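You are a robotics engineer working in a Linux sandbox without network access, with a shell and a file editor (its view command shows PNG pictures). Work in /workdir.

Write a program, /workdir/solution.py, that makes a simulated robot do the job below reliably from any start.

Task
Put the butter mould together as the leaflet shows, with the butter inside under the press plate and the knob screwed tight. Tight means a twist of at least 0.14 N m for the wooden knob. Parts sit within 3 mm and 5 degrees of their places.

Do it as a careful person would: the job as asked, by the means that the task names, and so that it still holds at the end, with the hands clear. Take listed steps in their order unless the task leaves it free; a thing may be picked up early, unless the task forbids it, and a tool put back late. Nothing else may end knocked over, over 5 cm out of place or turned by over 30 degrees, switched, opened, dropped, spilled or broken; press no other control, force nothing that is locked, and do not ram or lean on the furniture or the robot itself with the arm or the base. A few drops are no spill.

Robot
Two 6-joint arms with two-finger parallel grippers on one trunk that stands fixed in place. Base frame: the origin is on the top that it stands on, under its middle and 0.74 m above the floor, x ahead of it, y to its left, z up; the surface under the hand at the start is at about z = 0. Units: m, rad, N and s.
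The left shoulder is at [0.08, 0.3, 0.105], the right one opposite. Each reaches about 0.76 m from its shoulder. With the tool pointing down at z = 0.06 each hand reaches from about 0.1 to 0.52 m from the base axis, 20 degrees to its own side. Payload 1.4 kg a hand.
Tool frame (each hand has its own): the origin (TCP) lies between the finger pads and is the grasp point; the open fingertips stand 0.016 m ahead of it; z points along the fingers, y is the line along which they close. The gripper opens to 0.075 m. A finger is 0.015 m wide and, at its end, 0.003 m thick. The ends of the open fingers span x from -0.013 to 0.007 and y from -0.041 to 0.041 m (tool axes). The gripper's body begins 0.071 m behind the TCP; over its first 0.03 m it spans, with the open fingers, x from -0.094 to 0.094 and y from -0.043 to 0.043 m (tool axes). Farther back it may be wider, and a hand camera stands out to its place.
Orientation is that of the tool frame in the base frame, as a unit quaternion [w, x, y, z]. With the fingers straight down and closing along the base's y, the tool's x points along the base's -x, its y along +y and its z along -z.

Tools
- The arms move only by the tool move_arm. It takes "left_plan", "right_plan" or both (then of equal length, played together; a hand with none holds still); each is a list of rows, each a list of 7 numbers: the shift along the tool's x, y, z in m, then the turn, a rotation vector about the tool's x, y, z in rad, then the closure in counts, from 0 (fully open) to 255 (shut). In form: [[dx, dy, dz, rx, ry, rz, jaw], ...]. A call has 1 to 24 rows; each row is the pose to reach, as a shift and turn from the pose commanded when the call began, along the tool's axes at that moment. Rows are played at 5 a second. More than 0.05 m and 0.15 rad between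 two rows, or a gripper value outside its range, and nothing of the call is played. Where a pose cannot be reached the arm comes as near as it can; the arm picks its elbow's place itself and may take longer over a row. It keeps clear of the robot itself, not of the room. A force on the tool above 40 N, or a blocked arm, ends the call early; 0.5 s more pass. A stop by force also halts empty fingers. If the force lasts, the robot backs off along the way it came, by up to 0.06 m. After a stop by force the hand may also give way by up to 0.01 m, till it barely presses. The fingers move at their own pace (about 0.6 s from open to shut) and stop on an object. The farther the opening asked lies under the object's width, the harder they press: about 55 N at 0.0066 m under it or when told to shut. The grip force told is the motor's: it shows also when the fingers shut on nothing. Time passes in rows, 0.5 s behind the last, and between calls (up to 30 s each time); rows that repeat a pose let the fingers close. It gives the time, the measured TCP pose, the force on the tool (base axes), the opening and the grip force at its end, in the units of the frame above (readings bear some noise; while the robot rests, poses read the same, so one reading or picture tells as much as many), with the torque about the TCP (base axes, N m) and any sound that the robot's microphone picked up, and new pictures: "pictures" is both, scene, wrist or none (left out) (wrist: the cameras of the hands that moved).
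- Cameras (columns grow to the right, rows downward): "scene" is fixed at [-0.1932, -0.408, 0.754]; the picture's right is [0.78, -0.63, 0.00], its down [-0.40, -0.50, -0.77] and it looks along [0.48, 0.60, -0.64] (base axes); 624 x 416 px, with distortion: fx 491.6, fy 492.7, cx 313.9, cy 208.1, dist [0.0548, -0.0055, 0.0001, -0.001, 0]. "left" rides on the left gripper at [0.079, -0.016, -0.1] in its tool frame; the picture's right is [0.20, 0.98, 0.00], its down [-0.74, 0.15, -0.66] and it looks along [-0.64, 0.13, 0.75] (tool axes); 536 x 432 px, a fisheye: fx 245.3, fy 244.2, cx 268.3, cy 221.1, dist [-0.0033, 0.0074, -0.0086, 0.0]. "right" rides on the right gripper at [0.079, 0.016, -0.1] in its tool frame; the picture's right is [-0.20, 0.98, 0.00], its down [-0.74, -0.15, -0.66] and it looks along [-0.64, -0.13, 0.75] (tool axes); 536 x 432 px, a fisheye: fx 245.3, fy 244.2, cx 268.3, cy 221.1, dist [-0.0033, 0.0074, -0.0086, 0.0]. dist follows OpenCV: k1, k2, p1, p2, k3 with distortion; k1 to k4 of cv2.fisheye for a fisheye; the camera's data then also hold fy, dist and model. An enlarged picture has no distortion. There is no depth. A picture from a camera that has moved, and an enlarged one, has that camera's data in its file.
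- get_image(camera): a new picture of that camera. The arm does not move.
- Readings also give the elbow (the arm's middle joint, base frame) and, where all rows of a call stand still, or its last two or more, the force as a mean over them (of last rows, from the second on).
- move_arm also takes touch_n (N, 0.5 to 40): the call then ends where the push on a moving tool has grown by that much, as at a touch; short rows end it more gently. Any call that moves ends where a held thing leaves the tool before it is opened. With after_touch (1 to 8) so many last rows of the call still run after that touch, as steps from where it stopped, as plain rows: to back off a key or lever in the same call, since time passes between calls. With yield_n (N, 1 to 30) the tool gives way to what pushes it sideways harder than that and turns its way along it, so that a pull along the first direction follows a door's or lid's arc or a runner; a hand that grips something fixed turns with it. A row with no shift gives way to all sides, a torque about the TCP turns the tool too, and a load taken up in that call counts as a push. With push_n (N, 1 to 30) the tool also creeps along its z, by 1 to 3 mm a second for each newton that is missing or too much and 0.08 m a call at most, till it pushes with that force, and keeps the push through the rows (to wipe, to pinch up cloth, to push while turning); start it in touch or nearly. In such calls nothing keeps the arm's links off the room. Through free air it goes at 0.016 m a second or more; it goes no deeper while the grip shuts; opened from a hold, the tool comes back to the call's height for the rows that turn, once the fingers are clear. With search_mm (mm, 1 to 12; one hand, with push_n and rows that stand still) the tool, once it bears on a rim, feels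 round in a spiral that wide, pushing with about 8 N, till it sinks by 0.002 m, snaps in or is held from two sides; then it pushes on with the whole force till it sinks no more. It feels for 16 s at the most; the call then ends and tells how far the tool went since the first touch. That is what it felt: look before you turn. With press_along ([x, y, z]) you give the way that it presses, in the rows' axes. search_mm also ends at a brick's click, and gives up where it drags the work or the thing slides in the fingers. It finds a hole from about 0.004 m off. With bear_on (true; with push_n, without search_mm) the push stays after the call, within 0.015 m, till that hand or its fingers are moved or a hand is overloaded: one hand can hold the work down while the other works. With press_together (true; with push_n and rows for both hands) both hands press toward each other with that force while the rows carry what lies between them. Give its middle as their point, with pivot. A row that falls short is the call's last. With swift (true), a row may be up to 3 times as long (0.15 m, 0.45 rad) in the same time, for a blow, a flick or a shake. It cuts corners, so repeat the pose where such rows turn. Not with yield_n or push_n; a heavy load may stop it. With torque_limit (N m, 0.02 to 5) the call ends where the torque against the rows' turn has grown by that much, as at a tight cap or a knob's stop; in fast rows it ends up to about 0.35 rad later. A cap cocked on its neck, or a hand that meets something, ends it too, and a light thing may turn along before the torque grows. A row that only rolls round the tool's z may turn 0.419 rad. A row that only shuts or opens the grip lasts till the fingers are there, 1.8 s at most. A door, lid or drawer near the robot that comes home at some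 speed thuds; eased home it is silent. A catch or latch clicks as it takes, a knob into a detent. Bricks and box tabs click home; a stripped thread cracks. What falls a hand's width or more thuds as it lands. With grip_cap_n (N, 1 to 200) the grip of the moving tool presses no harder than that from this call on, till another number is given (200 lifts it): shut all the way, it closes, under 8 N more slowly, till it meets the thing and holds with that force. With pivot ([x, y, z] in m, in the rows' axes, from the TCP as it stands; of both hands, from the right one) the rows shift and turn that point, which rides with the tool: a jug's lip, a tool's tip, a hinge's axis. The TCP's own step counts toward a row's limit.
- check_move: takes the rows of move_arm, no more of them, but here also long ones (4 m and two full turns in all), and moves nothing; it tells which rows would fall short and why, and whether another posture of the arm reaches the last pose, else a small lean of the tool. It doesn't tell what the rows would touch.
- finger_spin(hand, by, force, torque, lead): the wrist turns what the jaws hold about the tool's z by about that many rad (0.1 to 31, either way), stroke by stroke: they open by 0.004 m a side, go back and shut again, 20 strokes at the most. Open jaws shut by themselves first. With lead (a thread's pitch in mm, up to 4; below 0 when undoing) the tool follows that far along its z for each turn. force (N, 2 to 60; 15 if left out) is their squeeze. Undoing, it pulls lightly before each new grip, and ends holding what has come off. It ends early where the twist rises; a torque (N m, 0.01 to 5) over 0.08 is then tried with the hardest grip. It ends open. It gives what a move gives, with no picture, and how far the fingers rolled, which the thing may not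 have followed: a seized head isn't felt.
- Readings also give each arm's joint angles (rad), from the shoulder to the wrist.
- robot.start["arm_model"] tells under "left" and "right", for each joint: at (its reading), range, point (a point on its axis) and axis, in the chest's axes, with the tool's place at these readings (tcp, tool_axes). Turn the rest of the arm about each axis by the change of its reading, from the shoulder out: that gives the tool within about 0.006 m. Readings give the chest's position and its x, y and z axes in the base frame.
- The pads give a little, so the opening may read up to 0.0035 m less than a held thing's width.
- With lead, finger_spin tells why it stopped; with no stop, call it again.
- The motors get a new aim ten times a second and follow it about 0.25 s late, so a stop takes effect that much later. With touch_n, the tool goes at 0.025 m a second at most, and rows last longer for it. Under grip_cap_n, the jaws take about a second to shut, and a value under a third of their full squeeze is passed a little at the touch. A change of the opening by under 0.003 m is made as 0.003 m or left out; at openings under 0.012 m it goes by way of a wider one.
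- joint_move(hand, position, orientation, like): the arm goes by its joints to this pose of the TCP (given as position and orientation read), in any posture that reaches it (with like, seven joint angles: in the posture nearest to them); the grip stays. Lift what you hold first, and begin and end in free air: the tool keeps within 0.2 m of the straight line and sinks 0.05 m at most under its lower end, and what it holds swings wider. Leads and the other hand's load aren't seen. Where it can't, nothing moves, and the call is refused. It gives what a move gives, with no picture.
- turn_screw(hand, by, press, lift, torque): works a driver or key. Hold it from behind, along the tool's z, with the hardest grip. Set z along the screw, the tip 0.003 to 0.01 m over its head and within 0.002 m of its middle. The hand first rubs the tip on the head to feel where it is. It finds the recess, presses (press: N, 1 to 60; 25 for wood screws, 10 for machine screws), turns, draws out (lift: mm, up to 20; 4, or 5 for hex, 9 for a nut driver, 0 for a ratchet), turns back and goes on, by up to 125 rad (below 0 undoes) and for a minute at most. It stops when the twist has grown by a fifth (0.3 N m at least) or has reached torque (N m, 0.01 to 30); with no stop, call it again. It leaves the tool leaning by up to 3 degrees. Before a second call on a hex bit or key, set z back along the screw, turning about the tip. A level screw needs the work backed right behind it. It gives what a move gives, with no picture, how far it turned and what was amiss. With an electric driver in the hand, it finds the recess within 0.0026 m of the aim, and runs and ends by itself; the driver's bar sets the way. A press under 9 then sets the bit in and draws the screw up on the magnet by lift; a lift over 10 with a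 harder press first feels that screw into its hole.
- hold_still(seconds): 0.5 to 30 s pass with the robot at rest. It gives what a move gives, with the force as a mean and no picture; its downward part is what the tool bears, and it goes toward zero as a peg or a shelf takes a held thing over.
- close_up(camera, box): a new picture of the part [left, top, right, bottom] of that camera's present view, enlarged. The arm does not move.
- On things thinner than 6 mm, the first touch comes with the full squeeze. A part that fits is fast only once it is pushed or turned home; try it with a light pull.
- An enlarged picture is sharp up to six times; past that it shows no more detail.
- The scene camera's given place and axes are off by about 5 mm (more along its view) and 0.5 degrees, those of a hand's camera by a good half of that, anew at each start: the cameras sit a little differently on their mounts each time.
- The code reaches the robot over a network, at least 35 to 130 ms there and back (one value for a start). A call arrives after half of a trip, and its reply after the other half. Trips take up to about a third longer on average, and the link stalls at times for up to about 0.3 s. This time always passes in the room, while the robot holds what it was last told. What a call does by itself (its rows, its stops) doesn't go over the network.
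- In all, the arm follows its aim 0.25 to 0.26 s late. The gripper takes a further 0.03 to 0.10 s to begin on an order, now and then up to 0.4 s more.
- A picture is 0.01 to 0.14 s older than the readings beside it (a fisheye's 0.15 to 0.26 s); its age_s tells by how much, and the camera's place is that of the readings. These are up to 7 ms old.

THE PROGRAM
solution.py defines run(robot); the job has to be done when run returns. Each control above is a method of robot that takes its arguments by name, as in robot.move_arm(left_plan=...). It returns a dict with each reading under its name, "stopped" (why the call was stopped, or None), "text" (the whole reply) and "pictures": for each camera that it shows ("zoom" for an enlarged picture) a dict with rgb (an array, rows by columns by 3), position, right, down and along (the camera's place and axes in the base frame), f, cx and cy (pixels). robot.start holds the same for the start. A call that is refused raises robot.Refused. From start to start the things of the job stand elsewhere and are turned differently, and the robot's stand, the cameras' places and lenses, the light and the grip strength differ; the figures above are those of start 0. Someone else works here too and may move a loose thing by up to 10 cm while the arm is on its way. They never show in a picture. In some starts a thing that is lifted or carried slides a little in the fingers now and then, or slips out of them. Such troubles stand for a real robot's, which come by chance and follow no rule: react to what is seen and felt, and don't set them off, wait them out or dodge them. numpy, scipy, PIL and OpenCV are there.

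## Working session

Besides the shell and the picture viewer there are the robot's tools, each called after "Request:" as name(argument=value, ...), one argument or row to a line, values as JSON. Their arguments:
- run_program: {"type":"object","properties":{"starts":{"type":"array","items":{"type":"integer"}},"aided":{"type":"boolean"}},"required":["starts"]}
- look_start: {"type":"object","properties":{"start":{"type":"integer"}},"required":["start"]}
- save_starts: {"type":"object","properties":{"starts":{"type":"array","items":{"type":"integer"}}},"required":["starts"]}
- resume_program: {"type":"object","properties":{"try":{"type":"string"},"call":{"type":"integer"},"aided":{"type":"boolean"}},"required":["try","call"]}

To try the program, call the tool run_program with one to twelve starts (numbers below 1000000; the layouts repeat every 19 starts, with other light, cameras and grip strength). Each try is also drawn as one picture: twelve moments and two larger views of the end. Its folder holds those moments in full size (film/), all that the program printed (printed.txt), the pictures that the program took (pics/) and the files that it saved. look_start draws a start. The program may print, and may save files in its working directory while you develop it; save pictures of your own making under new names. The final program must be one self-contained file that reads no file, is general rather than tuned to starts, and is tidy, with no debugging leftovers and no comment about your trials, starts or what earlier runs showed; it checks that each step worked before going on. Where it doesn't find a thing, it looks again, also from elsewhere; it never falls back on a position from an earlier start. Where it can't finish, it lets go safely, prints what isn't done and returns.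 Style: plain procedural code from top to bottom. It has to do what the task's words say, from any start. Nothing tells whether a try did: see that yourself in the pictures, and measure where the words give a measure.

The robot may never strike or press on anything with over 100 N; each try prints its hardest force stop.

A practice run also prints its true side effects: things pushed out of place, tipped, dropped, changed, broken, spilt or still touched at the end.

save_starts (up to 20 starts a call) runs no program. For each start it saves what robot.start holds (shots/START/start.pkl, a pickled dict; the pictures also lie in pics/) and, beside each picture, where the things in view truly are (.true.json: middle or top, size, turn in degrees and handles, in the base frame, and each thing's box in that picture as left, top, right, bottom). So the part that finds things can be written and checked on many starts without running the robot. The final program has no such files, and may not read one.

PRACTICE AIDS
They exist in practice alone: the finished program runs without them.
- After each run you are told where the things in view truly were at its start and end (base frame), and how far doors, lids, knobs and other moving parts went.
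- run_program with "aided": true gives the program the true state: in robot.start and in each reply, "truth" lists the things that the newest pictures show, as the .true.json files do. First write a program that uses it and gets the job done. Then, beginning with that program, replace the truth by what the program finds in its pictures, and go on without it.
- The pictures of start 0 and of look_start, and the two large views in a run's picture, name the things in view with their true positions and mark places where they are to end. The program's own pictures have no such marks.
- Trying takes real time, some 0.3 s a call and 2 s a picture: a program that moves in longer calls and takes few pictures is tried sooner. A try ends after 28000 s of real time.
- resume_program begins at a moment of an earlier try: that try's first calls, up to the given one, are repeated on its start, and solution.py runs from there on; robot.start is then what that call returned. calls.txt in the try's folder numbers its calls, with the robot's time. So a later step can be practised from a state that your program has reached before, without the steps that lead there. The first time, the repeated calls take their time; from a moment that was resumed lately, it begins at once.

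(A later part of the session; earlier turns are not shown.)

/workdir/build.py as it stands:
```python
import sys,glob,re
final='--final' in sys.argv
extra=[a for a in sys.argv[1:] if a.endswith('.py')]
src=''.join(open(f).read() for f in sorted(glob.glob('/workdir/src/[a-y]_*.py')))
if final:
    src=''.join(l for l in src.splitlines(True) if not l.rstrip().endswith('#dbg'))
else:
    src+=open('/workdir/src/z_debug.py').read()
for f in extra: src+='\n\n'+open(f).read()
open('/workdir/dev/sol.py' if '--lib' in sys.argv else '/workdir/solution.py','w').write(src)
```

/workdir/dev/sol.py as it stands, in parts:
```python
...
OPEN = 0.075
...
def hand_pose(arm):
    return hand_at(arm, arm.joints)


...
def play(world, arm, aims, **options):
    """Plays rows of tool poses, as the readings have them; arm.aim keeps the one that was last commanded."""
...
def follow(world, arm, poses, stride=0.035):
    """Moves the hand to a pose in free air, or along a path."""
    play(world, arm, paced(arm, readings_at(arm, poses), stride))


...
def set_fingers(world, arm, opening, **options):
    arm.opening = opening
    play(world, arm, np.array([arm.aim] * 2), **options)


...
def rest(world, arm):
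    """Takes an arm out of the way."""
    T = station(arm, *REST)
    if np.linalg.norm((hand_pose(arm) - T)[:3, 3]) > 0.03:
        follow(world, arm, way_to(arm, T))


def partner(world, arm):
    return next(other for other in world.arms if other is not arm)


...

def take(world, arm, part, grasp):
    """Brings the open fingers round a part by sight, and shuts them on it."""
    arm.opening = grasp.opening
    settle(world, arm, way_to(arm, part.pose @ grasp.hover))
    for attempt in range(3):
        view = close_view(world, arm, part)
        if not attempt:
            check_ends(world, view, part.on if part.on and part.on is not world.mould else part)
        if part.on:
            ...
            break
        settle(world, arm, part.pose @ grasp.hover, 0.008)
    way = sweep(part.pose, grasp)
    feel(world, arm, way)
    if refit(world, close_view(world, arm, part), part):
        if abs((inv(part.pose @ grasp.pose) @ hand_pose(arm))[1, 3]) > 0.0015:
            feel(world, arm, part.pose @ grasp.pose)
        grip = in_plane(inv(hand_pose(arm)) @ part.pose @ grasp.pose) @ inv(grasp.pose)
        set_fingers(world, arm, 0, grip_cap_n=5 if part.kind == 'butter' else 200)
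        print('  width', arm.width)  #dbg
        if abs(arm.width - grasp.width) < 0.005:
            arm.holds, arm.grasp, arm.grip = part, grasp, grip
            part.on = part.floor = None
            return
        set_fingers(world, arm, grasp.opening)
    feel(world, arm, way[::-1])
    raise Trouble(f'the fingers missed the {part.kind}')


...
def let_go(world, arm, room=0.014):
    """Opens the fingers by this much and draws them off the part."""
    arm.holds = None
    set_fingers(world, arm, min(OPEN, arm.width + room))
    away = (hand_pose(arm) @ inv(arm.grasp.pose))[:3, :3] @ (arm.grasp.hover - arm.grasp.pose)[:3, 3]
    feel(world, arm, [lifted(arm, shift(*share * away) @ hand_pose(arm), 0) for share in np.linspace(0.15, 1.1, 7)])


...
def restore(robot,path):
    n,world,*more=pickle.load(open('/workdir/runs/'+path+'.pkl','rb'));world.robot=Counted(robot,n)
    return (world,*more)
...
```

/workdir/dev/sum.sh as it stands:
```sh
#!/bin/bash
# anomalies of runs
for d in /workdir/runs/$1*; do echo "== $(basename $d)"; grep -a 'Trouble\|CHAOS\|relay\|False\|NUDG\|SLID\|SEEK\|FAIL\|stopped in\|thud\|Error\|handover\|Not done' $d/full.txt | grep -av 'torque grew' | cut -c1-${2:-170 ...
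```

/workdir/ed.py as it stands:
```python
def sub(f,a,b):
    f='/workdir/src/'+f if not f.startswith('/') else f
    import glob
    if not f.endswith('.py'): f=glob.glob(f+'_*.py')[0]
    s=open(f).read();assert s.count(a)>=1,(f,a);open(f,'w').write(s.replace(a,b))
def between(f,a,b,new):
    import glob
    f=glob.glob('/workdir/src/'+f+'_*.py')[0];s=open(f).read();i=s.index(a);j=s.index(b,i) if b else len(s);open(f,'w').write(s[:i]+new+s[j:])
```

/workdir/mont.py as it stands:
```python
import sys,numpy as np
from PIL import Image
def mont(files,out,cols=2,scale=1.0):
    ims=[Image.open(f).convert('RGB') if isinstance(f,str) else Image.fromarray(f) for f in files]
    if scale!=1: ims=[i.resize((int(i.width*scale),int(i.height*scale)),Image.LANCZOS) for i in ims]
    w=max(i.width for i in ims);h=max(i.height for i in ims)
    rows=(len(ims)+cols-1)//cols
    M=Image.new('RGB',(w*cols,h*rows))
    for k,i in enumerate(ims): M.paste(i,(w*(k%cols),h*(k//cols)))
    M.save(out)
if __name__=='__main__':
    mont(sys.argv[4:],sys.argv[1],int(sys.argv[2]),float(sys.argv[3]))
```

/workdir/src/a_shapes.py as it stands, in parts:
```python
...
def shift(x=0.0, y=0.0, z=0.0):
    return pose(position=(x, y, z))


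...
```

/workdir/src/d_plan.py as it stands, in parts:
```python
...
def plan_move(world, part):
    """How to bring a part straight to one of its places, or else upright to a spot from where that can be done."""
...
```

```bash
cd /workdir; dev/sum.sh 028 150
```

```text
== 028_start12
CHAOS drop ('side', 2) 0.50 [304.4 317.7 111.7]
Trouble: dropped on purpose.
SEEK side 0.57 [311.5 330.1  24. ] [0. 0. 1.] ('err', array([2.7, 3.1, 0. ]), 'tilt', 0, 'vs 0')
CHAOS drop ('side', 1) 0.24 [244.3 396.  106.6]
Trouble: dropped on purpose.
SEEK side 0.56 [249.6 397.5  30.8] [0. 1. 0.] ('err', array([ 2.7,  2.9, -0.1]), 'tilt', 90, 'vs 90')
pick side left pitch 0.0 width 0.07 handover
   [call 114 move_arm: stopped in row 5 (left hand): the held thing left the tool; the commanded pose is now the measured one | []]
Trouble: the side slipped out of the fingers.
SEEK side 0.61 [255.6 394.5  31.1] [ 0.  1. -0.] ('err', array([3.6, 1.7, 0.1]), 'tilt', 90, 'vs 90')
pick side left pitch 0.2 width 0.07 handover
Trouble: the side lies another way round.
pick side left pitch 0.0 width 0.07 handover
CHAOS drop ('end', 2) 0.34 [426.5 303.3 121.2]
Trouble: dropped on purpose.
SEEK end 0.61 [375.7 277.5   5.9] [-0.  1.  0.] ('err', array([1.4, 1.4, 0.2]), 'tilt', 90, 'vs 89')
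pick end left pitch 0.0 width 0.06 handover
  load 0.62 SLID(0.63) [-1.   1.3 -0.9  0.1 -0.5  0.1] mould 0.61 0.46 off [-2.2  2.4 75.8  0.   7.8 -0.3] [('true 72', 7)]
  load 0.64 SLID(0.64) [-1.   1.3 -1.   0.2 -0.7 -0.1] mould 0.60 0.44 off [-2.5  0.7 69.7  0.1  8.8  0.3] [('true 65', 8)]
CHAOS drop ('end', 1) 0.42 [422.8 294.5 105.6]
Trouble: dropped on purpose.
SEEK end 0.46 [544.2 233.6   4.1] [-0. -1.  0.] ('err', array([ 2.2, -1.1, -1.7]), 'tilt', 90, 'vs 90')
pick end left pitch 0.3 width 0.065 handover
  load 0.61 SLID(0.61) [-1.6  1.4 -1.5  0.6 -0.1 -0.1] mould 0.38 0.20 off [ 0.4 -0.6 71.7  1.3  7.3 -0. ] [('true 69', 7)]
  load 0.52 SLID(0.53) [-1.8  1.3  0.5  0.4 -0.1 -0.2] mould 0.38 0.25 off [-0.6  1.4 43.9  0.5  1.4  0.4] [('true 45', 0)]
NUDGED end ['0.12', '0.16', '0.25', '0.10', '0.05']
Trouble: the end is not where it was.
SEEK end 0.39 [285.  205.6  78.2] [-0.  -0.3 -1. ] ('err', array([ 47.7,  44.5, -10.6]), 'tilt', 7, 'vs 164')
SEEK end 0.36 [340.  201.9  21.4] [-0.  -0.2  1. ] ('err', array([-29.9,  67.2, -39.3]), 'tilt', 49, 'vs 12')
SEEK end 0.53 [272.  209.8  82. ] [-0.   0.1 -1. ] ('err', array([32. , 38.1, -7.9]), 'tilt', 7, 'vs 174')
Trouble: neither hand can get at the end.
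Trouble: neither hand can get at the end.
Trouble: neither hand can get at the end.
Trouble: neither hand can get at the end.
Trouble: neither hand can get at the end.
Trouble: limit.
Not done: end (1), clamp (2), butter (1), plate (1), knob (1)
== 028_start13
CHAOS drop ('side', 2) 0.36 [311.7 221.3 108.4]
Trouble: dropped on purpose.
SEEK side 0.58 [312.3 222.4  24.2] [-0. -0.  1.] ('err', array([-0.6,  0.7,  0.2]), 'tilt', 0, 'vs 0')
  load 0.55 SLID(0.52) [-0.5  1.1 -2.2  0.3  0.1 -0.1] mould 0.66 0.35 off [-2.7  0.7 22.8  0.   3.5  0. ] [('true 18', 3)]
   [call 154 move_arm: None | ['heard: thud']]
CHAOS drop ('end', 1) 0.25 [441.9 272.8 106.9]
Trouble: dropped on purpose.
SEEK end 0.47 [432.7 268.7  70. ] [-0.4 -0.3 -0.9] ('err', array([ 6.4, -9.9, -2.8]), 'tilt', 13, 'vs 153')
  load 0.53 SLID(0.41) [-5.2  1.  -6.   0.6  9.9  0.2] mould 0.59 0.54 off [ 5.4  3.6 77.6  0.5 -2.6 -0.4] [('true 77', 2)]
   [call 202 move_arm: None | ['heard: thud']]
CHAOS drop ('clamp', 2) 0.42 [344.6  10.3 125.9]
Trouble: dropped on purpose.
SEEK clamp 0.58 [366.2 -22.8  10.3] [-0. -1. -0.] ('err', array([-1.8, -1. ,  2.8]), 'tilt', 90, 'vs 92')
pick clamp right pitch 0.0 width 0.015 handover
   [call 314 move_arm: None | ['heard: thud']]
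CHAOS drop ('butter', 1) 0.73 [296.4 -41.5 104.2]
Trouble: dropped on purpose.
SEEK butter 0.68 [295.4 -50.1   1.5] [-0.  0.  1.] ('err', array([-0.3,  0.1,  1.5]), 'tilt', 0, 'vs 1')
  load 0.67 SLID(0.52) [ 0.5 -1.   6.3 -0.3  0.6 -0. ] mould 0.59 0.52 off [ 2.5  1.5 64.3  0.4 -0.6 -0.1] [('true 68', 1)]
   [call 370 move_arm: None | ['heard: thud']]
CHAOS drop ('plate', 1) 0.26 [ 380.4 -365.7  103.6]
Trouble: dropped on purpose.
SEEK plate 0.64 [ 376.1 -367.5    0.6] [0. 0. 1.] ('err', array([-0.8, -0.2,  0.6]), 'tilt', 0, 'vs 1')
  load 0.55 SLID(0.46) [-0.7 -0.1  3.4  0.2 -0.5 -0.1] mould 0.57 0.52 off [-3.7  0.7 14.2 -0.3  4.6 -0.2] [('true 10', 5)]
  load 0.52 SLID(0.48) [-0.6 -0.1  3.5  0.3 -0.9 -0.1] mould 0.55 0.47 off [-2.5  1.5 17.4 -0.   4.4 -0.2] [('true 13', 4)]
  load 0.52 SLID(0.51) [ 4.5  0.1  1.8  0.  -3.1 -0.5] mould 0.63 0.54 off [ 2.4 -0.6  4.  -0.1  3.   0.3] [('true 2', 1)]
TRIAL plate False 7.1 [ 2.4 -0.6  4.  -0.1  3.   0.3] [('true 2', 1)]
  load 0.53 SLID(0.50) [ 4.3 -0.1  1.9 -0.1 -3.1 -0.2] mould 0.60 0.53 off [ 2.4  0.3  2.7 -0.4  3.   0.2] [('true 1', 1)]
   [call 440 move_arm: None | ['heard: thud']]
CHAOS drop ('knob', 1) 0.54 [ 355.4 -107.1  109.6]
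Trouble: dropped on purpose.
SEEK knob 0.55 [419.8 -19.6  37.7] [ 0.   0.1 -1. ] ('err', array([-0.6, -0.3, -0.2]), 'tilt', 180, 'vs 176')
pick knob right pitch 0.5 width 0.026000000000000002 handover
== 028_start14
  load 0.54 SLID(0.49) [ 0.9  0.9  4.4  0.4 -0.7 -0.1] mould 0.65 0.34 off [ 0.9 -0.5 -0.7 -0.8 -0.2  0. ] [('true 0', 0)]
   [call 131 move_arm: None | ['heard: thud']]
CHAOS drop ('end', 1) 0.55 [388.5 163.6 111.2]
Trouble: dropped on purpose.
SEEK end 0.55 [470.1  63.7   4.7] [ 0.  1. -0.] ('err', array([-1.2, -2.7, -1.5]), 'tilt', 90, 'vs 90')
pick end left pitch 0.2 width 0.065 handover
Trouble: the clamp is not where it was.
SEEK clamp 0.53 [488.2  41.7   7.2] [-0.  1. -0.] ('err', array([-2.1, -0.8,  0.1]), 'tilt', 90, 'vs 90')
pick clamp left pitch 0.3 width 0.04 handover
   [call 231 move_arm: stopped in row 6 (left hand): the held thing left the tool; the commanded pose is now the measured one | []]
Trouble: the clamp slipped out of the fingers.
SEEK clamp 0.55 [483.   79.4   7.1] [-0.  1. -0.] ('err', array([-2.4,  0.2,  0.1]), 'tilt', 90, 'vs 90')
pick clamp left pitch 0.2 width 0.04 handover
CHAOS drop ('clamp', 1) 0.72 [301.4  14.  113.8]
Trouble: dropped on purpose.
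SEEK clamp 0.50 [331.1 -31.3   6.7] [0. 1. 0.] ('err', array([-0.9,  0.7,  0.2]), 'tilt', 90, 'vs 89')
pick clamp right pitch 0.3 width 0.04 handover
  load 0.56 SLID(0.47) [-0.2 -0.4 -2.1 -0.   1.1 -0. ]  refit clamp 0.79 0.32 244 [-0.3  1.2 -2.5 -1.4 -0.6 -1.6]
  load 0.59 SLID(0.42) [ 2.7  0.8 -1.5  0.2 -0.4 -0.1] mould 0.61 0.53 off [ 4.6  1.7 41.8  0.4  7.3  0.2] [('true 37', 8)]
   [call 411 move_arm: None | ['heard: thud']]
CHAOS drop ('butter', 1) 0.24 [406.3 -63.3 108.1]
Trouble: dropped on purpose.
SEEK butter 0.60 [391.  -66.5  29.1] [ 0.1 -1.   0.1] ('err', array([ 0.3,  0.1, -1. ]), 'tilt', 10, 'vs 83')
  load 0.55 SLID(0.40) [-1.4  2.4  8.5  0.1 -2.6  0.2] mould 0.52 0.39 off [ 3.2  5.1 59.2  0.4 -2.5 -0.5] [('true 68', 2)]
  load 0.53 SLID(0.38) [-1.4  2.5  9.  -0.1 -1.9  0.1] mould 0.46 0.37 off [ 0.6  2.1 52.   0.9 -1.3 -0.2] [('true 61', 2)]
   [call 468 move_arm: None | ['heard: thud']]
CHAOS drop ('plate', 1) 0.31 [ 379.1 -302.1  109.1]
Trouble: dropped on purpose.
SEEK plate 0.67 [ 375.5 -303.4    0.2] [-0. -0.  1.] ('err', array([-1.3, -0.4,  0.2]), 'tilt', 0, 'vs 0')
  load 0.51 SLID(0.44) [ 1.5  0.   6.2  0.  -1.3 -0.1] mould 0.46 0.34 off [-3.1 -0.3 22.  -0.2  4.7  0.4] [('true 19', 4)]
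   [call 519 move_arm: None | ['heard: thud']]
CHAOS drop ('knob', 1) 0.58 [449.5  29.1 118.4]
Trouble: dropped on purpose.
SEEK knob 0.40 [447.1  27.    1. ] [-0.  0.  1.] ('err', array([-2.4,  0.8,  1. ]), 'tilt', 0, 'vs 3')
SEEK knob 0.56 [448.4  27.5  -0.6] [0. 0. 1.] ('err', array([-1.5,  0.6, -0.6]), 'tilt', 0, 'vs 0')
Trouble: the knob is not where it was.
SEEK knob 0.23 [521.8 102.6  19.1] [-0.9  0.5  0.1] ('err', array([2.7, 6.2, 2.9]), 'tilt', 0, 'vs 82')
SEEK knob 0.52 [519.4  77.1  -0.1] [-0.  0.  1.] ('err', array([-3. , -0.8, -0.1]), 'tilt', 0, 'vs 2')
== 028_start15
   [call 46 move_arm: None | ['heard: thud']]
CHAOS drop ('side', 2) 0.35 [376.7 419.6 119.9]
Trouble: dropped on purpose.
SEEK side 0.45 [379.4 332.   39.3] [ 0.  -0.9 -0.5] ('err', array([-43.5, -44. ,   1.1]), 'tilt', 62, 'vs 117')
pick side left pitch 0.5 width 0.07 handover
   [call 59 move_arm: stopped in row 6 (left hand): the force on the tool passed its limit at 40 N (the readings are from after the stop); the command
Trouble: a move was stopped: stopped in row 6 (left hand): the force on the tool passed its limit at 40 N (the readings are from after the stop); the 
pick side left pitch 0.7 width 0.07 handover
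NUDGED side ['0.32', '0.23', '0.49', '0.23', '0.39']
Trouble: the side is not where it was.
SEEK side 0.66 [236.7  20.3  10.8] [-0.  1.  0.] ('err', array([-2.8,  0.6,  4. ]), 'tilt', 90, 'vs 90')
pick side left pitch 0.2 width 0.07 handover
Trouble: the side lies another way round.
pick side left pitch 0.0 width 0.07 handover
CHAOS drop ('side', 1) 0.64 [311.8 390.5 133.1]
Trouble: dropped on purpose.
SEEK side 0.59 [333.6 403.8   8.8] [ 0. -1. -0.] ('err', array([0. , 0.5, 0.7]), 'tilt', 90, 'vs 92')
pick side left pitch 0.2 width 0.07 handover
  load 0.56 SLID(0.53) [ 5.2  0.  -8.8  0.6  0.5  0.3]
CHAOS drop ('end', 2) 0.15 [512.  353.3  85.4]
Trouble: dropped on purpose.
SEEK end 0.47 [406.2 274.2  59.4] [-0.  0. -1.] ('err', array([-1. , -0.9, -0.6]), 'tilt', 180, 'vs 179')
  load 0.62 SLID(0.61) [-0.4  0.5  2.   0.5 -0.7  0.4] mould 0.53 0.44 off [ 1.6  0.1 72.8  0.  -8.2 -0.4] [('true 70', 172)]
TRIAL end False 59.1 [-0.8  1.  56.7 -1.9  3.9 -0.5] [('true 59', 178)]
TRIAL end False 58.3 [-4.8  1.5 58.1 -0.8  0.3  0.3] [('true 59', 179)]
TRIAL end False 58.4 [-3.9  0.4 58.  -1.   0.4 -0.4] [('true 59', 179)]
TRIAL end False 59.2 [-4.9 -0.2 58.2 -1.5  1.6 -0.3] [('true 59', 178)]
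TRIAL end False 58.2 [-4.7  2.5 57.9 -0.8  0.5 -0.6] [('true 59', 179)]
TRIAL end False 59.5 [-0.5 -1.3 57.9 -1.4  2.6 -0.1] [('true 60', 179)]
Trouble: the end does not go into its place.
TRIAL end False 59.9 [ 4.3 -1.  58.   0.8 -3.2 -0.4] [('true 59', 179)]
TRIAL end False 60.6 [ 4.9 -1.7 59.3  1.1 -2.1  0. ] [('true 59', 179)]
TRIAL end False 59.6 [ 6.2 -0.3 59.   1.4 -0.8 -0. ] [('true 59', 178)]
  load 0.52 SLID(0.38) [-0.6  0.6 -0.7  0.4 -0.3  0.4] mould 0.51 0.36 off [ 4.6 -2.5 57.9  1.  -3.5  0. ] [('true 59', 178)]
TRIAL end False 60.0 [ 4.6 -2.5 57.9  1.  -3.5  0. ] [('true 59', 178)]
TRIAL end False 58.8 [ 6.2 -0.8 58.3  1.  -0.7  0.1] [('true 59', 179)]
TRIAL end False 58.8 [ 6.4 -2.5 58.2  1.1 -0.9 -0.1] [('true 59', 179)]
Trouble: the end does not go into its place.
  load 0.60 SLID(0.50) [0.7 0.8 1.1 1.  0.8 0.3] mould 0.51 0.40 off [-2.3 -0.4 68.6 -0.3  8.3 -0.1] [('true 66', 171)]
TRIAL end False 59.4 [ 5.1 -1.  58.9  1.2 -0.7 -0.2] [('true 60', 179)]
TRIAL end False 58.7 [ 3.9 -0.2 58.2  1.3 -0.7 -0.2] [('true 59', 179)]
TRIAL end False 58.8 [ 3.4  0.2 58.3  1.5 -0.7 -0.1] [('true 59', 179)]
TRIAL end False 58.3 [ 3.3 -1.9 58.   0.8 -0.3 -0.2] [('true 59', 179)]
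TRIAL end False 58.8 [ 4.1  1.3 58.3  1.1 -0.5  0.2] [('true 59', 179)]
  load 0.55 SLID(0.43) [-0.1  0.6  5.8  0.4  0.3  0.6] mould 0.38 0.31 off [-0.8 -2.  56.8  2.4 -3.2 -0.3] [('true 59', 178)]
TRIAL end False 58.8 [-0.8 -2.  56.8  2.4 -3.2 -0.3] [('true 59', 178)]
Trouble: the end does not go into its place.
  load 0.44 SLID(0.39) [ 0.4  0.6  5.2  0.4  0.8 -0. ]
TRIAL end False 59.2 [-1.3 -1.2 57.9 -1.8  1.9 -0. ] [('true 60', 178)]
TRIAL end False 58.1 [-4.7 -0.  57.8 -1.2  0.4 -0.4] [('true 59', 179)]
TRIAL end False 59.1 [-3.2  1.1 58.3 -1.5  1.1  0.1] [('true 59', 179)]
TRIAL end False 59.5 [ 0.  -0.8 58.  -1.7  2.4 -0.4] [('true 60', 179)]
TRIAL end False 58.2 [-2.9  1.5 57.8 -1.1  0.5 -0.4] [('true 59', 179)]
TRIAL end False 58.9 [-4.6 -1.8 58.5 -1.3  0.5 -0.5] [('true 59', 178)]
Trouble: the end does not go into its place.
TRIAL end False 59.3 [ 6.5 -1.5 58.5  1.1 -1.1  0.4] [('true 59', 179)]
TRIAL end False 59.5 [ 7.5 -1.6 58.9  0.9 -0.9  0.2] [('true 59', 178)]
TRIAL end False 59.8 [ 8.1 -0.8 59.   1.1 -1.2  0.2] [('true 59', 178)]
  load 0.59 SLID(0.56) [-1.1  0.5  6.1  0.9  2.   0.3] mould 0.50 0.40 off [-6.6 -2.2 68.1  0.5  3.7 -0.4] [('true 67', 176)]
TRIAL end False 59.0 [ 2.4 -1.2 58.8  1.1 -0.2 -0.4] [('true 59', 179)]
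  load 0.55 SLID(0.47) [-1.5  0.5  6.2  0.5  1.3  0.6] mould 0.49 0.40 off [ 3.8 -1.5 58.7  1.3  0.4 -0.4] [('true 59', 178)]
TRIAL end False 59.0 [ 3.8 -1.5 58.7  1.3  0.4 -0.4] [('true 59', 178)]
TRIAL end False 59.1 [ 2.8  0.4 58.8  1.1  0.3 -0.3] [('true 59', 179)]
  load 0.57 SLID(0.47) [-1.4  0.5  6.   0.4  1.4  0.7] mould 0.48 0.42 off [ 4.  -2.1 58.5  1.1 -0.6 -0.3] [('true 59', 178)]
TRIAL end False 58.9 [ 4.  -2.1 58.5  1.1 -0.6 -0.3] [('true 59', 178)]
TRIAL end False 59.8 [ 0.3  1.1 58.4  1.7 -2.2 -0.2] [('true 60', 178)]
  load 0.58 SLID(0.48) [-1.4  0.5  6.2  0.4  1.5  0.6] mould 0.38 0.34 off [-1.7 -0.3 43.2  1.2 -1.2 -0.8] [('true 44', 179)]
Trouble: the fingers missed the end.
Trouble: the fingers missed the end.
Trouble: limit.
Not done: end (2), clamp (2), butter (1), plate (1), knob (1)
```

```bash
cd /workdir; sed -n '/pick butter/,/INSPECT plate/p' runs/028_start14/full.txt | cut -c1-180; ls runs/028_start14 | grep -i 'butte'; grep -i -n 'broke\|butter' runs/028_start14/calls.txt runs/028_start14/printed.txt | head; ls runs/028_start14/ | grep -v '^v\|^k' | tr '\n' ' '
```

```text
pick butter right pitch 0.2 width 0.05 
  refit butter 0.77 0.71 214 [1.5 0.1 0.  0.  0.4 0.2]
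  refit butter 0.71 0.67 212 [ 1.  -0.  -0.3 -0.1 -0.5 -0.1]
  width 0.0464
   [call 411 move_arm: None | ['heard: thud']]
CHAOS drop ('butter', 1) 0.24 [406.3 -63.3 108.1]
Trouble: dropped on purpose.
CHECKPOINT trouble411 411
  search ['0.60', '0.59', '0.59', '0.60', '0.59', '0.59', '0.11', '0.12']
SEEK butter 0.60 [391.  -66.5  29.1] [ 0.1 -1.   0.1] ('err', array([ 0.3,  0.1, -1. ]), 'tilt', 10, 'vs 83')
pick butter left pitch 0.3 width 0.05 
  refit butter 0.68 0.26 275 [ 2.5 -2.  -1.8  0.3 -0.7 -0.5]
  refit butter 0.70 0.27 277 [ 0.1  1.1 -0.1  0.4  0.   0.1]
  refit butter 0.59 0.26 281 [-0.3  0.8  0.4  0.1  0.8  0.1]
  width 0.0456
  load 0.55 SLID(0.40) [-1.4  2.4  8.5  0.1 -2.6  0.2] mould 0.52 0.39 off [ 3.2  5.1 59.2  0.4 -2.5 -0.5] [('true 68', 2)]
  load 0.43  [-0.8  2.5 10.   0.4 -0.   0.1] mould 0.51 0.43 off [-2.2  1.7 60.4  0.5  3.2  0. ] [('true 71', 2)]
  load 0.46  [-0.7  2.6  9.9  0.5 -0.4  0.1] mould 0.52 0.44 off [ 0.2 -1.3 65.8 -0.4 -0.2  0.1] [('true 76', 2)]
  load 0.53 SLID(0.38) [-1.4  2.5  9.  -0.1 -1.9  0.1] mould 0.46 0.37 off [ 0.6  2.1 52.   0.9 -1.3 -0.2] [('true 61', 2)]
TRIAL butter True 53.7 [ 0.6  2.1 52.   0.9 -1.3 -0.2] [('true 61', 2)]
 mould 0.52 0.37
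INSPECT butter 0.62 175 -1.2 [-0.2 -1.7 -1.9  0.3  0.6  0.1] [('true 0', 0)]
CHECKPOINT plate1 456
pick plate right pitch 0.2 width 0.054 
  refit plate 0.71 0.52 303 [-0.9 -0.4  0.   0.6  0.1  0.1]
  refit plate 0.62 0.43 303 [ 0.3 -0.2 -0.2  0.1  0.1  0.1]
  width 0.0534
   [call 468 move_arm: None | ['heard: thud']]
CHAOS drop ('plate', 1) 0.31 [ 379.1 -302.1  109.1]
Trouble: dropped on purpose.
CHECKPOINT trouble468 468
  search ['0.66', '0.65', '0.67', '0.40', '0.65', '0.39', '0.00', '0.23']
SEEK plate 0.67 [ 375.5 -303.4    0.2] [-0. -0.  1.] ('err', array([-1.3, -0.4,  0.2]), 'tilt', 0, 'vs 0')
pick plate right pitch 0.2 width 0.054 
  refit plate 0.71 0.54 302 [-0.9 -0.1 -0.2  0.6  0.2  0.1]
  refit plate 0.60 0.42 302 [ 0.4 -0.4 -0.2  0.2  0.1  0.1]
  width 0.0534
  load 0.57  [ 1.5  0.4  5.6  0.1 -1.   0.2] mould 0.46 0.37 off [-3.7  1.8 17.1  0.1  5.4 -0.8] [('true 13', 5)]
  load 0.63  [ 1.5  0.5  5.5  0.2 -1.   0.1] mould 0.41 0.31 off [-2.   1.5 11.8  1.   3.7  0.2] [('true 8', 3)]
  load 0.51 SLID(0.44) [ 1.5  0.   6.2  0.  -1.3 -0.1] mould 0.46 0.34 off [-3.1 -0.3 22.  -0.2  4.7  0.4] [('true 19', 4)]
  load 0.66  [ 1.7  0.5  5.4  0.3 -1.1  0. ] mould 0.44 0.19 off [-0.8  1.3  4.5  0.2 -0.3  0.1] [('true 2', 0)]
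TRIAL plate True 4.8 [-0.8  1.3  4.5  0.2 -0.3  0.1] [('true 2', 0)]
 mould 0.49 0.29
INSPECT plate 0.45 262 3.4 [-0.2 -0.1  2.7 -0.4 -0.5  0.1] [('true 0', 0)]
butter1.pkl
v067_refit_butte.jpg
v068_refit_butte.jpg
v069_seek_butter.jpg
v070_refit_butte.jpg
v071_refit_butte.jpg
v072_refit_butte.jpg
v073_work_butter.jpg
v074_work_butter.jpg
v075_work_butter.jpg
v076_work_butter.jpg
v077_insp_butter.jpg
butter1.pkl calls.txt clamp1.pkl clamp2.pkl end1.pkl end2.pkl film film.png full.txt pics plate1.pkl printed.txt side1.pkl side2.pkl solution.py trouble131.pkl trouble211.pkl trouble231.pkl trouble321.pkl trouble411.pkl trouble468.pkl trouble519.pkl trouble561.pkl 
```

```bash
cd /workdir; python3 mont.py pics/a.png 2 0.55 runs/028_start14/v068* runs/028_start14/v07[02367]*; grep -a 'width 0.04' runs/02[5678]*/full.txt | grep -v pick | cut -c6-60 | tr '\n' ';'; sed -n 405,412p runs/028_start14/calls.txt; cat runs/028_start14/printed.txt | head
```

```text
025_start5/full.txt:  width 0.0479;025_start7/full.txt:  width 0.0475;026_start0/full.txt:  width 0.0473;026_start10/full.txt:  width 0.0474;026_start11/full.txt:  width 0.0476;026_start3/full.txt:  width 0.0477;026_start4/full.txt:  width 0.0473;026_start8/full.txt:  width 0.0472;027_start1/full.txt:  width 0.0472;027_start1/full.txt:  width 0.0472;027_start2/full.txt:  width 0.0477;027_start6/full.txt:  width 0.0475;027_start6/full.txt:  width 0.0473;027_start6/full.txt:  width 0.0475;027_start9/full.txt:  width 0.0477;028_start13/full.txt:  width 0.0471;028_start13/full.txt:  width 0.0479;028_start14/full.txt:  width 0.0464;028_start14/full.txt:  width 0.0456;405 780.3 s move_arm
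406 780.4 s get_image
407 780.5 s close_up
408 783.2 s move_arm
409 784.9 s move_arm
410 788.4 s move_arm
411 789.6 s move_arm
412 794.7 s move_arm
The mould is together and the knob is tight.
```

View /workdir/pics/a.png

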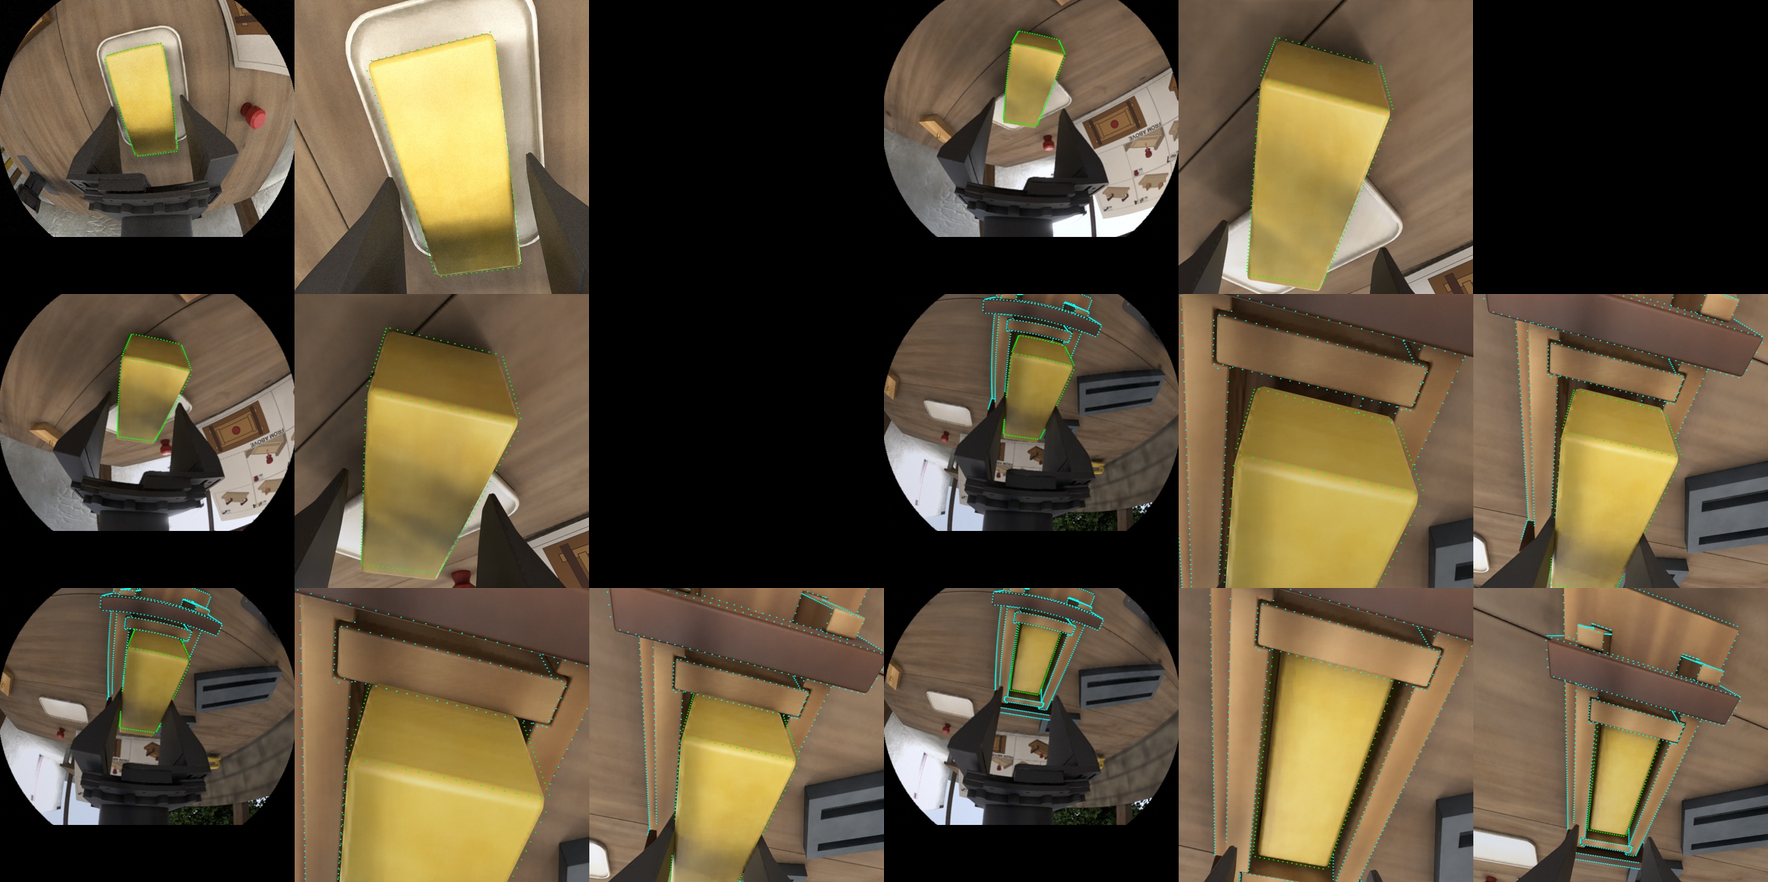

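```bash
cd /workdir; grep -a CHECKPOINT runs/028_start14/full.txt | tr '\n' ' '; cat > dev/x_butter.py <<'E'
real_set=set_fingers
def set_fingers(world,arm,opening,**o):
    if o.get('grip_cap_n',200)<10: o['grip_cap_n']=CAP
    real_set(world,arm,opening,**o);r=world.robot.last
    print('fingers',opening,o,r[arm.hand+'_width'],r[arm.hand+'_finger_force'],r['clock'],file=sys.__stdout__)
CAP=5
@logged
def run(robot):
    world,=restore(robot,'028_start14/butter1')
    part=next(t for t in world.things if t.kind=='butter');plan=plan_move(world,part);arm=plan.arm
    rest(world,partner(world,arm));take(world,arm,part,plan.grasp)
    for z in (.02,0,-.02):
        follow(world,arm,shift(z=z)@hand_pose(arm),.005);r=world.robot.last
        print(r[arm.hand+'_width'],r[arm.hand+'_finger_force'],file=sys.__stdout__)
    let_go(world,arm)
E
python3 build.py dev/x_butter.py
```

```text
CHECKPOINT side2 35 CHECKPOINT side1 63 CHECKPOINT end2 92 CHECKPOINT end1 120 CHECKPOINT trouble131 131 CHECKPOINT clamp2 208 CHECKPOINT trouble211 211 CHECKPOINT trouble231 231 CHECKPOINT clamp1 307 CHECKPOINT trouble321 321 CHECKPOINT butter1 398 CHECKPOINT trouble411 411 CHECKPOINT plate1 456 CHECKPOINT trouble468 468 CHECKPOINT knob1 508 CHECKPOINT trouble519 519 CHECKPOINT trouble561 561 
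```

Request:
resume_program(
  try="028_start14",
  call=398,
  aided=true,
)

```text
start 14: the program ran to its end; ended at 793 s after 15 calls; force stops 0; side effects: bm butter broken; picture: runs/029_start14/film.png
truly, at the start (base frame, m): mould base middle [0.236, 0.087, 0.011], turned -176.0 degrees; mould side middle [0.223, 0.303, 0.045], turned 121.0 degrees; mould end middle [0.441, 0.257, 0.04], turned -79.0 degrees; mould clamp middle [0.485, 0.053, 0.02], turned -170.0 degrees; mould side middle [0.274, 0.333, 0.045], turned 121.0 degrees; mould end middle [0.453, 0.198, 0.04], turned -79.0 degrees; mould clamp middle [0.181, -0.14, 0.02], turned -82.0 degrees; butter block middle [0.47, -0.11, 0.029], turned -90.0 degrees; press plate middle [0.376, -0.323, 0.016], turned -40.0 degrees; wooden knob middle [0.622, -0.159, 0.019], turned -86.0 degrees; end holder middle [0.447, 0.228, 0.012], turned -79.0 degrees; side holder middle [0.248, 0.318, 0.012], turned -59.0 degrees; butter dish middle [0.47, -0.11, 0.005], turned -90.0 degrees; leaflet middle [0.664, 0.13, 0.133], turned -84.0 degrees; scrubbing brush middle [0.71, 0.573, 0.042], turned -96.0 degrees
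truly, at the end (base frame, m): mould base middle [0.236, 0.087, 0.011], turned -176.0 degrees; mould side middle [0.238, 0.052, 0.047], turned 4.0 degrees; mould end middle [0.302, 0.092, 0.052], turned -176.0 degrees; mould clamp middle [0.15, 0.081, 0.072], turned 4.0 degrees; mould side middle [0.233, 0.122, 0.047], turned -176.0 degrees; mould end middle [0.17, 0.083, 0.052], turned -176.0 degrees; mould clamp middle [0.321, 0.093, 0.072], turned -176.0 degrees; butter block middle [0.463, -0.116, 0.029], turned -90.0 degrees; press plate middle [0.376, -0.323, 0.016], turned -40.0 degrees; wooden knob middle [0.622, -0.159, 0.019], turned -86.0 degrees; butter dish middle [0.47, -0.11, 0.005], turned -90.0 degrees; side holder middle [0.248, 0.318, 0.012], turned -59.0 degrees; leaflet middle [0.664, 0.13, 0.133], turned -84.0 degrees; end holder middle [0.447, 0.228, 0.012], turned -79.0 degrees
fingers 0 {'grip_cap_n': 5} 0.0464 11.3 783.0
0.0433 7.6
0.0433 7.6
0.0433 8.1
fingers 0.0573 {} 0.0573 0.0 790.2
```

```bash
cd /workdir; cat > dev/x_butter.py <<'E'
def say(arm,r,*a): print(*a,r[arm.hand+'_width'],r[arm.hand+'_finger_force'],r[arm.hand+'_wrist_force'][2],'t',r['clock'],file=sys.__stdout__)
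class Stop(Exception): pass
real_set=set_fingers
def stop(*a,**k): raise Stop()
@logged
def run(robot):
    global set_fingers
    world,=restore(robot,'028_start14/butter1')
    part=next(t for t in world.things if t.kind=='butter');plan=plan_move(world,part);arm=plan.arm
    set_fingers=stop
    try: rest(world,partner(world,arm));take(world,arm,part,plan.grasp)
    except Stop: pass
    set_fingers=real_set
    for op,cap in ((.054,200),(.0505,200),(.054,200),(.049,200),(.054,200),(.048,200),(.054,200),(.047,200),(.056,200),(0,1),(.056,200),(0,2),(.056,200),(0,3),(.056,200)):
        set_fingers(world,arm,op,grip_cap_n=cap);say(arm,world.robot.last,op,cap)
        if op<.052:
            for k in range(2): say(arm,world.robot.hold_still(seconds=1.5),'     ')
E
python3 build.py dev/x_butter.py
```

```text
(no output)
```

Request:
resume_program(
  try="028_start14",
  call=398,
)

```text
start 14: the program crashed; ended at 796 s after 19 calls; force stops 0; side effects: bm butter is still touched; picture: runs/030_start14/film.png
truly, at the start (base frame, m): mould base middle [0.236, 0.087, 0.011], turned -176.0 degrees; mould side middle [0.223, 0.303, 0.045], turned 121.0 degrees; mould end middle [0.441, 0.257, 0.04], turned -79.0 degrees; mould clamp middle [0.485, 0.053, 0.02], turned -170.0 degrees; mould side middle [0.274, 0.333, 0.045], turned 121.0 degrees; mould end middle [0.453, 0.198, 0.04], turned -79.0 degrees; mould clamp middle [0.181, -0.14, 0.02], turned -82.0 degrees; butter block middle [0.47, -0.11, 0.029], turned -90.0 degrees; press plate middle [0.376, -0.323, 0.016], turned -40.0 degrees; wooden knob middle [0.622, -0.159, 0.019], turned -86.0 degrees; end holder middle [0.447, 0.228, 0.012], turned -79.0 degrees; side holder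 middle [0.248, 0.318, 0.012], turned -59.0 degrees; butter dish middle [0.47, -0.11, 0.005], turned -90.0 degrees; leaflet middle [0.664, 0.13, 0.133], turned -84.0 degrees; scrubbing brush middle [0.71, 0.573, 0.042], turned -96.0 degrees
truly, at the end (base frame, m): mould base middle [0.236, 0.087, 0.011], turned -176.0 degrees; mould side middle [0.238, 0.052, 0.047], turned 4.0 degrees; mould end middle [0.302, 0.092, 0.052], turned -176.0 degrees; mould clamp middle [0.15, 0.081, 0.072], turned 4.0 degrees; mould side middle [0.233, 0.122, 0.047], turned -176.0 degrees; mould end middle [0.17, 0.083, 0.052], turned -176.0 degrees; mould clamp middle [0.321, 0.093, 0.072], turned -176.0 degrees; butter block middle [0.47, -0.11, 0.029], turned -90.0 degrees; press plate middle [0.376, -0.323, 0.016], turned -40.0 degrees; wooden knob middle [0.622, -0.159, 0.019], turned -86.0 degrees; butter dish middle [0.47, -0.11, 0.005], turned -90.0 degrees; side holder middle [0.248, 0.318, 0.012], turned -59.0 degrees; leaflet middle [0.664, 0.13, 0.133], turned -84.0 degrees; end holder middle [0.447, 0.228, 0.012], turned -79.0 degrees
0.054 200 0.0538 0.1 0.8 t 781.7
0.0505 200 0.0511 0.0 0.3 t 782.8
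      0.0511 0.1 0.7 t 784.9
      0.0511 0.0 0.6 t 787.0
0.054 200 0.0538 0.2 0.1 t 788.0
0.049 200 0.0491 1.7 0.3 t 789.0
      0.0491 1.6 1.0 t 791.1
      0.0491 1.6 0.3 t 793.2
0.054 200 0.0542 0.0 -0.6 t 794.4
Traceback (most recent call last):
  File "solution.py", line 1860, in run
    try: f(robot)
         ~^^^^^^^
  File "solution.py", line 1893, in run
    set_fingers(world,arm,op,grip_cap_n=cap);say(arm,world.robot.last,op,cap)
    ~~~~~~~~~~~^^^^^^^^^^^^^^^^^^^^^^^^^^^^^
  File "solution.py", line 1075, in set_fingers
    play(world, arm, np.array([arm.aim] * 2), **options)
    ~~~~^^^^^^^^^^^^^^^^^^^^^^^^^^^^^^^^^^^^^^^^^^^^^^^^
  File "solution.py", line 1029, in play
    raise Trouble('a move was stopped: ' + reply['stopped'])
<run_path>.Trouble: a move was stopped: stopped in row 2 (right hand): the held thing left the tool; the commanded pose is now the measured one
```

```bash
cd /workdir; python3 - <<'E'
s=open('dev/x_butter.py').read()
i=s.index("    for op,cap in")
s=s[:i]+'''    def grip(op,cap):
        r=robot.move_arm(**{arm.hand+'_plan':[[0,0,0,0,0,0,round(255*(1-op/OPEN))]]*2},grip_cap_n=cap);say(arm,r,op,cap,r['stopped'])
    for op,cap in ((.048,200),(.047,200),(0,1),(0,2),(0,3),(.046,4),(.046,200)):
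        grip(.062,200);grip(op,cap)
        for k in range(2): say(arm,robot.hold_still(seconds=1.5),'     ')
    grip(.062,200)
'''
open('dev/x_butter.py','w').write(s)
E
python3 build.py dev/x_butter.py
```

```text
(no output)
```

Request:
resume_program(
  try="028_start14",
  call=398,
  aided=true,
)

```text
start 14: the program ran to its end; ended at 830 s after 38 calls; force stops 0; side effects: none; picture: runs/031_start14/film.png
truly, at the start (base frame, m): mould base middle [0.236, 0.087, 0.011], turned -176.0 degrees; mould side middle [0.223, 0.303, 0.045], turned 121.0 degrees; mould end middle [0.441, 0.257, 0.04], turned -79.0 degrees; mould clamp middle [0.485, 0.053, 0.02], turned -170.0 degrees; mould side middle [0.274, 0.333, 0.045], turned 121.0 degrees; mould end middle [0.453, 0.198, 0.04], turned -79.0 degrees; mould clamp middle [0.181, -0.14, 0.02], turned -82.0 degrees; butter block middle [0.47, -0.11, 0.029], turned -90.0 degrees; press plate middle [0.376, -0.323, 0.016], turned -40.0 degrees; wooden knob middle [0.622, -0.159, 0.019], turned -86.0 degrees; end holder middle [0.447, 0.228, 0.012], turned -79.0 degrees; side holder middle [0.248, 0.318, 0.012], turned -59.0 degrees; butter dish middle [0.47, -0.11, 0.005], turned -90.0 degrees; leaflet middle [0.664, 0.13, 0.133], turned -84.0 degrees; scrubbing brush middle [0.71, 0.573, 0.042], turned -96.0 degrees
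truly, at the end (base frame, m): mould base middle [0.236, 0.087, 0.011], turned -176.0 degrees; mould side middle [0.238, 0.052, 0.047], turned 4.0 degrees; mould end middle [0.302, 0.092, 0.052], turned -176.0 degrees; mould clamp middle [0.15, 0.081, 0.072], turned 4.0 degrees; mould side middle [0.233, 0.122, 0.047], turned -176.0 degrees; mould end middle [0.17, 0.083, 0.052], turned -176.0 degrees; mould clamp middle [0.321, 0.093, 0.072], turned -176.0 degrees; butter block middle [0.47, -0.109, 0.029], turned -90.0 degrees; press plate middle [0.376, -0.323, 0.016], turned -40.0 degrees; wooden knob middle [0.622, -0.159, 0.019], turned -86.0 degrees; butter dish middle [0.47, -0.11, 0.005], turned -90.0 degrees; side holder middle [0.248, 0.318, 0.012], turned -59.0 degrees; leaflet middle [0.664, 0.13, 0.133], turned -84.0 degrees; end holder middle [0.447, 0.228, 0.012], turned -79.0 degrees
0.062 200 None 0.062 0.1 0.2 t 781.9
0.048 200 stopped in row 2 (right hand): the held thing left the tool; the commanded pose is now the measured one 0.0476 5.5 0.4 t 782.9
      0.0476 5.5 0.3 t 785.0
      0.0476 5.8 0.5 t 787.1
0.062 200 None 0.0616 0.0 -0.4 t 788.3
0.047 200 None 0.0476 5.2 -0.3 t 789.5
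      0.0476 5.4 0.4 t 791.6
      0.0476 5.3 -0.3 t 793.7
0.062 200 None 0.0616 0.1 0.1 t 795.0
0 1 None 0.0491 2.0 -0.5 t 796.8
      0.0491 1.7 -0.5 t 798.9
      0.0491 2.2 0.3 t 801.0
0.062 200 None 0.062 0.1 0.6 t 802.0
0 2 None 0.0491 1.4 0.6 t 803.8
      0.0491 1.0 0.2 t 805.9
      0.0491 1.0 0.4 t 808.0
0.062 200 None 0.0624 0.1 -0.3 t 809.2
0 3 None 0.048 4.2 0.5 t 811.1
      0.048 4.3 0.1 t 813.2
      0.048 3.8 0.0 t 815.3
0.062 200 None 0.062 0.1 0.0 t 816.3
0.046 4 None 0.0476 5.6 0.3 t 818.3
      0.0476 5.9 -0.2 t 820.4
      0.0476 6.4 0.2 t 822.5
0.062 200 None 0.0624 0.1 -1.0 t 823.7
0.046 200 None 0.0472 7.8 -1.0 t 825.0
      0.0472 7.4 0.4 t 827.1
      0.0472 7.7 0.1 t 829.2
0.062 200 None 0.062 0.1 -1.0 t 830.4
```

```bash
cd /workdir; python3 - <<'E'
from ed import *
sub('e','''    arm.opening = opening
    play(world, arm, np.array([arm.aim] * 2), **options)
''','''    arm.opening = opening
    return play(world, arm, np.array([arm.aim] * 2), **options)
''')
sub('g','''def take(world, arm, part, grasp):''','''def squeeze(world, arm, part):
    """Shuts the fingers on a part; on the butter only just hard enough to carry it, as it dents."""
    for cap in np.arange(2.5, 7, 0.5) if part.kind == 'butter' else [200]:
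        force = set_fingers(world, arm, 0, grip_cap_n=float(cap))[arm.hand + '_finger_force']
        print('  width', arm.width, cap, force)  #dbg
        if force > 4.3:
            return


def take(world, arm, part, grasp):''')
sub('g','''        set_fingers(world, arm, 0, grip_cap_n=5 if part.kind == 'butter' else 200)
        print('  width', arm.width)  #dbg
''','''        squeeze(world, arm, part)
''')
E
sed -n '/CHAOS drop (.side., 1/,/CHECKPOINT end2/p' runs/028_start12/full.txt | cut -c1-150; ls runs/028_start12 | grep '^v0[123]' | tr '\n' ' '
```

```text
CHAOS drop ('side', 1) 0.24 [244.3 396.  106.6]
Trouble: dropped on purpose.
CHECKPOINT trouble96 96
  search ['0.47', '0.54', '0.41', '0.54', '0.54', '0.25', '0.36', '0.12']
SEEK side 0.56 [249.6 397.5  30.8] [0. 1. 0.] ('err', array([ 2.7,  2.9, -0.1]), 'tilt', 90, 'vs 90')
pick side left pitch 0.0 width 0.07 handover
  refit side 0.61 0.53 357 [ 0.   0.2  0.7  0.5 -0.1  0. ]
  alike ['0.61', '0.49', '0.57', '0.54']
  refit side 0.61 0.54 416 [-0.1 -0.1 -0.   0.5 -0.   0.1]
  width 0.0697
   [call 114 move_arm: stopped in row 5 (left hand): the held thing left the tool; the commanded pose is now the measured one | []]
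Trouble: the side slipped out of the fingers.
CHECKPOINT trouble114 114
  search ['0.49', '0.57', '0.30', '0.51', '0.43', '0.28', '0.29', '0.18']
SEEK side 0.61 [255.6 394.5  31.1] [ 0.  1. -0.] ('err', array([3.6, 1.7, 0.1]), 'tilt', 90, 'vs 90')
pick side left pitch 0.2 width 0.07 handover
  refit side 0.63 0.57 570 [ 0.9 -0.  -0.   0.5  0.   0.2]
  alike ['0.63', '0.62', '0.60', '0.68']
Trouble: the side lies another way round.
CHECKPOINT trouble127 127
pick side left pitch 0.0 width 0.07 handover
  refit side 0.42 0.38 230 [-0.2  0.1  0.9  0.1  0.1 -0.5]
  refit side 0.43 0.38 210 [-0.   0.2 -0.3 -0.2  0.2  0.2]
  width 0.0697
  load 0.54  [ 0.3  0.9 -0.  -0.1 -3.  -0.1]  refit side 0.61 0.13 282 [-5.   0.4 -4.8 -1.5  0.8  0.6]
  refit side 0.67 0.47 280 [-3.4 -0.4 -1.9 -0.1 -0.  -0.1]
  refit side 0.68 0.34 277 [ 0.4 -0.   0.1 -0.1 -0.   0.1]
  refit side 0.62 0.10 176 [-0.6 -0.5  2.8 -0.  -2.  -0.3]
  width 0.0136
  load 0.46  [-0.9  0.1 -5.2  0.4  2.   0.4]
SET DOWN side [160.3   6.    0. ] ('err', array([-5.7,  9. ,  0. ]), 'tilt', 0, 'vs 0')
pick side left pitch 0.0 width 0.014 
  refit side 0.53 0.35 338 [ 5.3  0.7 -0.2 -0.6  0.4  0. ]
  refit side 0.50 0.33 341 [-0.2 -0.1  0.2 -0.   0.  -0. ]
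  refit side 0.52 0.33 312 [ 0.2 -1.5  1.   0.  -0.1 -0.3]
  width 0.0136
  load 0.42  [ 0.8  1.1 -3.5  0.3 -1.   0.1] mould 0.57 0.30 off [ 5.  -0.7 25.  -0.6 -4.2 -0.7] [('true 19', 4)]
  load 0.54  [ 0.8  1.  -3.4  0.3 -0.9  0.1] mould 0.56 0.30 off [ 4.   0.8 19.5  0.2 -3.6  0.2] [('true 14', 4)]
  load 0.58  [ 0.7  0.8 -4.1  0.3 -1.2 -0.1] mould 0.58 0.34 off [ 0.8 -0.7  0.2 -0.7 -0.7 -0.1] [('true 0', 0)]
TRIAL side True 1.5 [ 0.8 -0.7  0.2 -0.7 -0.7 -0.1] [('true 0', 0)]
 mould 0.73 0.62
INSPECT side 0.56 261 -1.0 [ 0.3 -0.7 -1.6 -0.5 -0.3 -0.1] [('true 0', 0)]
CHECKPOINT end2 201
v010_work_side.jpg v011_insp_side.jpg v012_refit_side .jpg v013_refit_side.jpg v014_refit_side.jpg v015_seek_side.jpg v016_refit_side.jpg v017_refit_side.jpg v018_seek_side.jpg v019_refit_side.jpg v020_refit_side.jpg v021_refit_side.jpg v022_refit_side.jpg v023_refit_side.jpg v024_refit_side.jpg v025_refit_side.jpg v026_refit_side.jpg v027_refit_side.jpg v028_refit_side.jpg v029_work_side.jpg v030_work_side.jpg v031_work_side.jpg v032_insp_side.jpg v033_refit_end h.jpg v034_refit_end.jpg v035_refit_end.jpg v036_seek_end.jpg v037_refit_end.jpg v038_refit_end.jpg v039_refit_end.jpg 
```

```bash
cd /workdir; python3 mont.py pics/a.png 2 0.85 runs/028_start12/v01[679]* runs/028_start12/v02[026]*
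```

```text
(no output)
```

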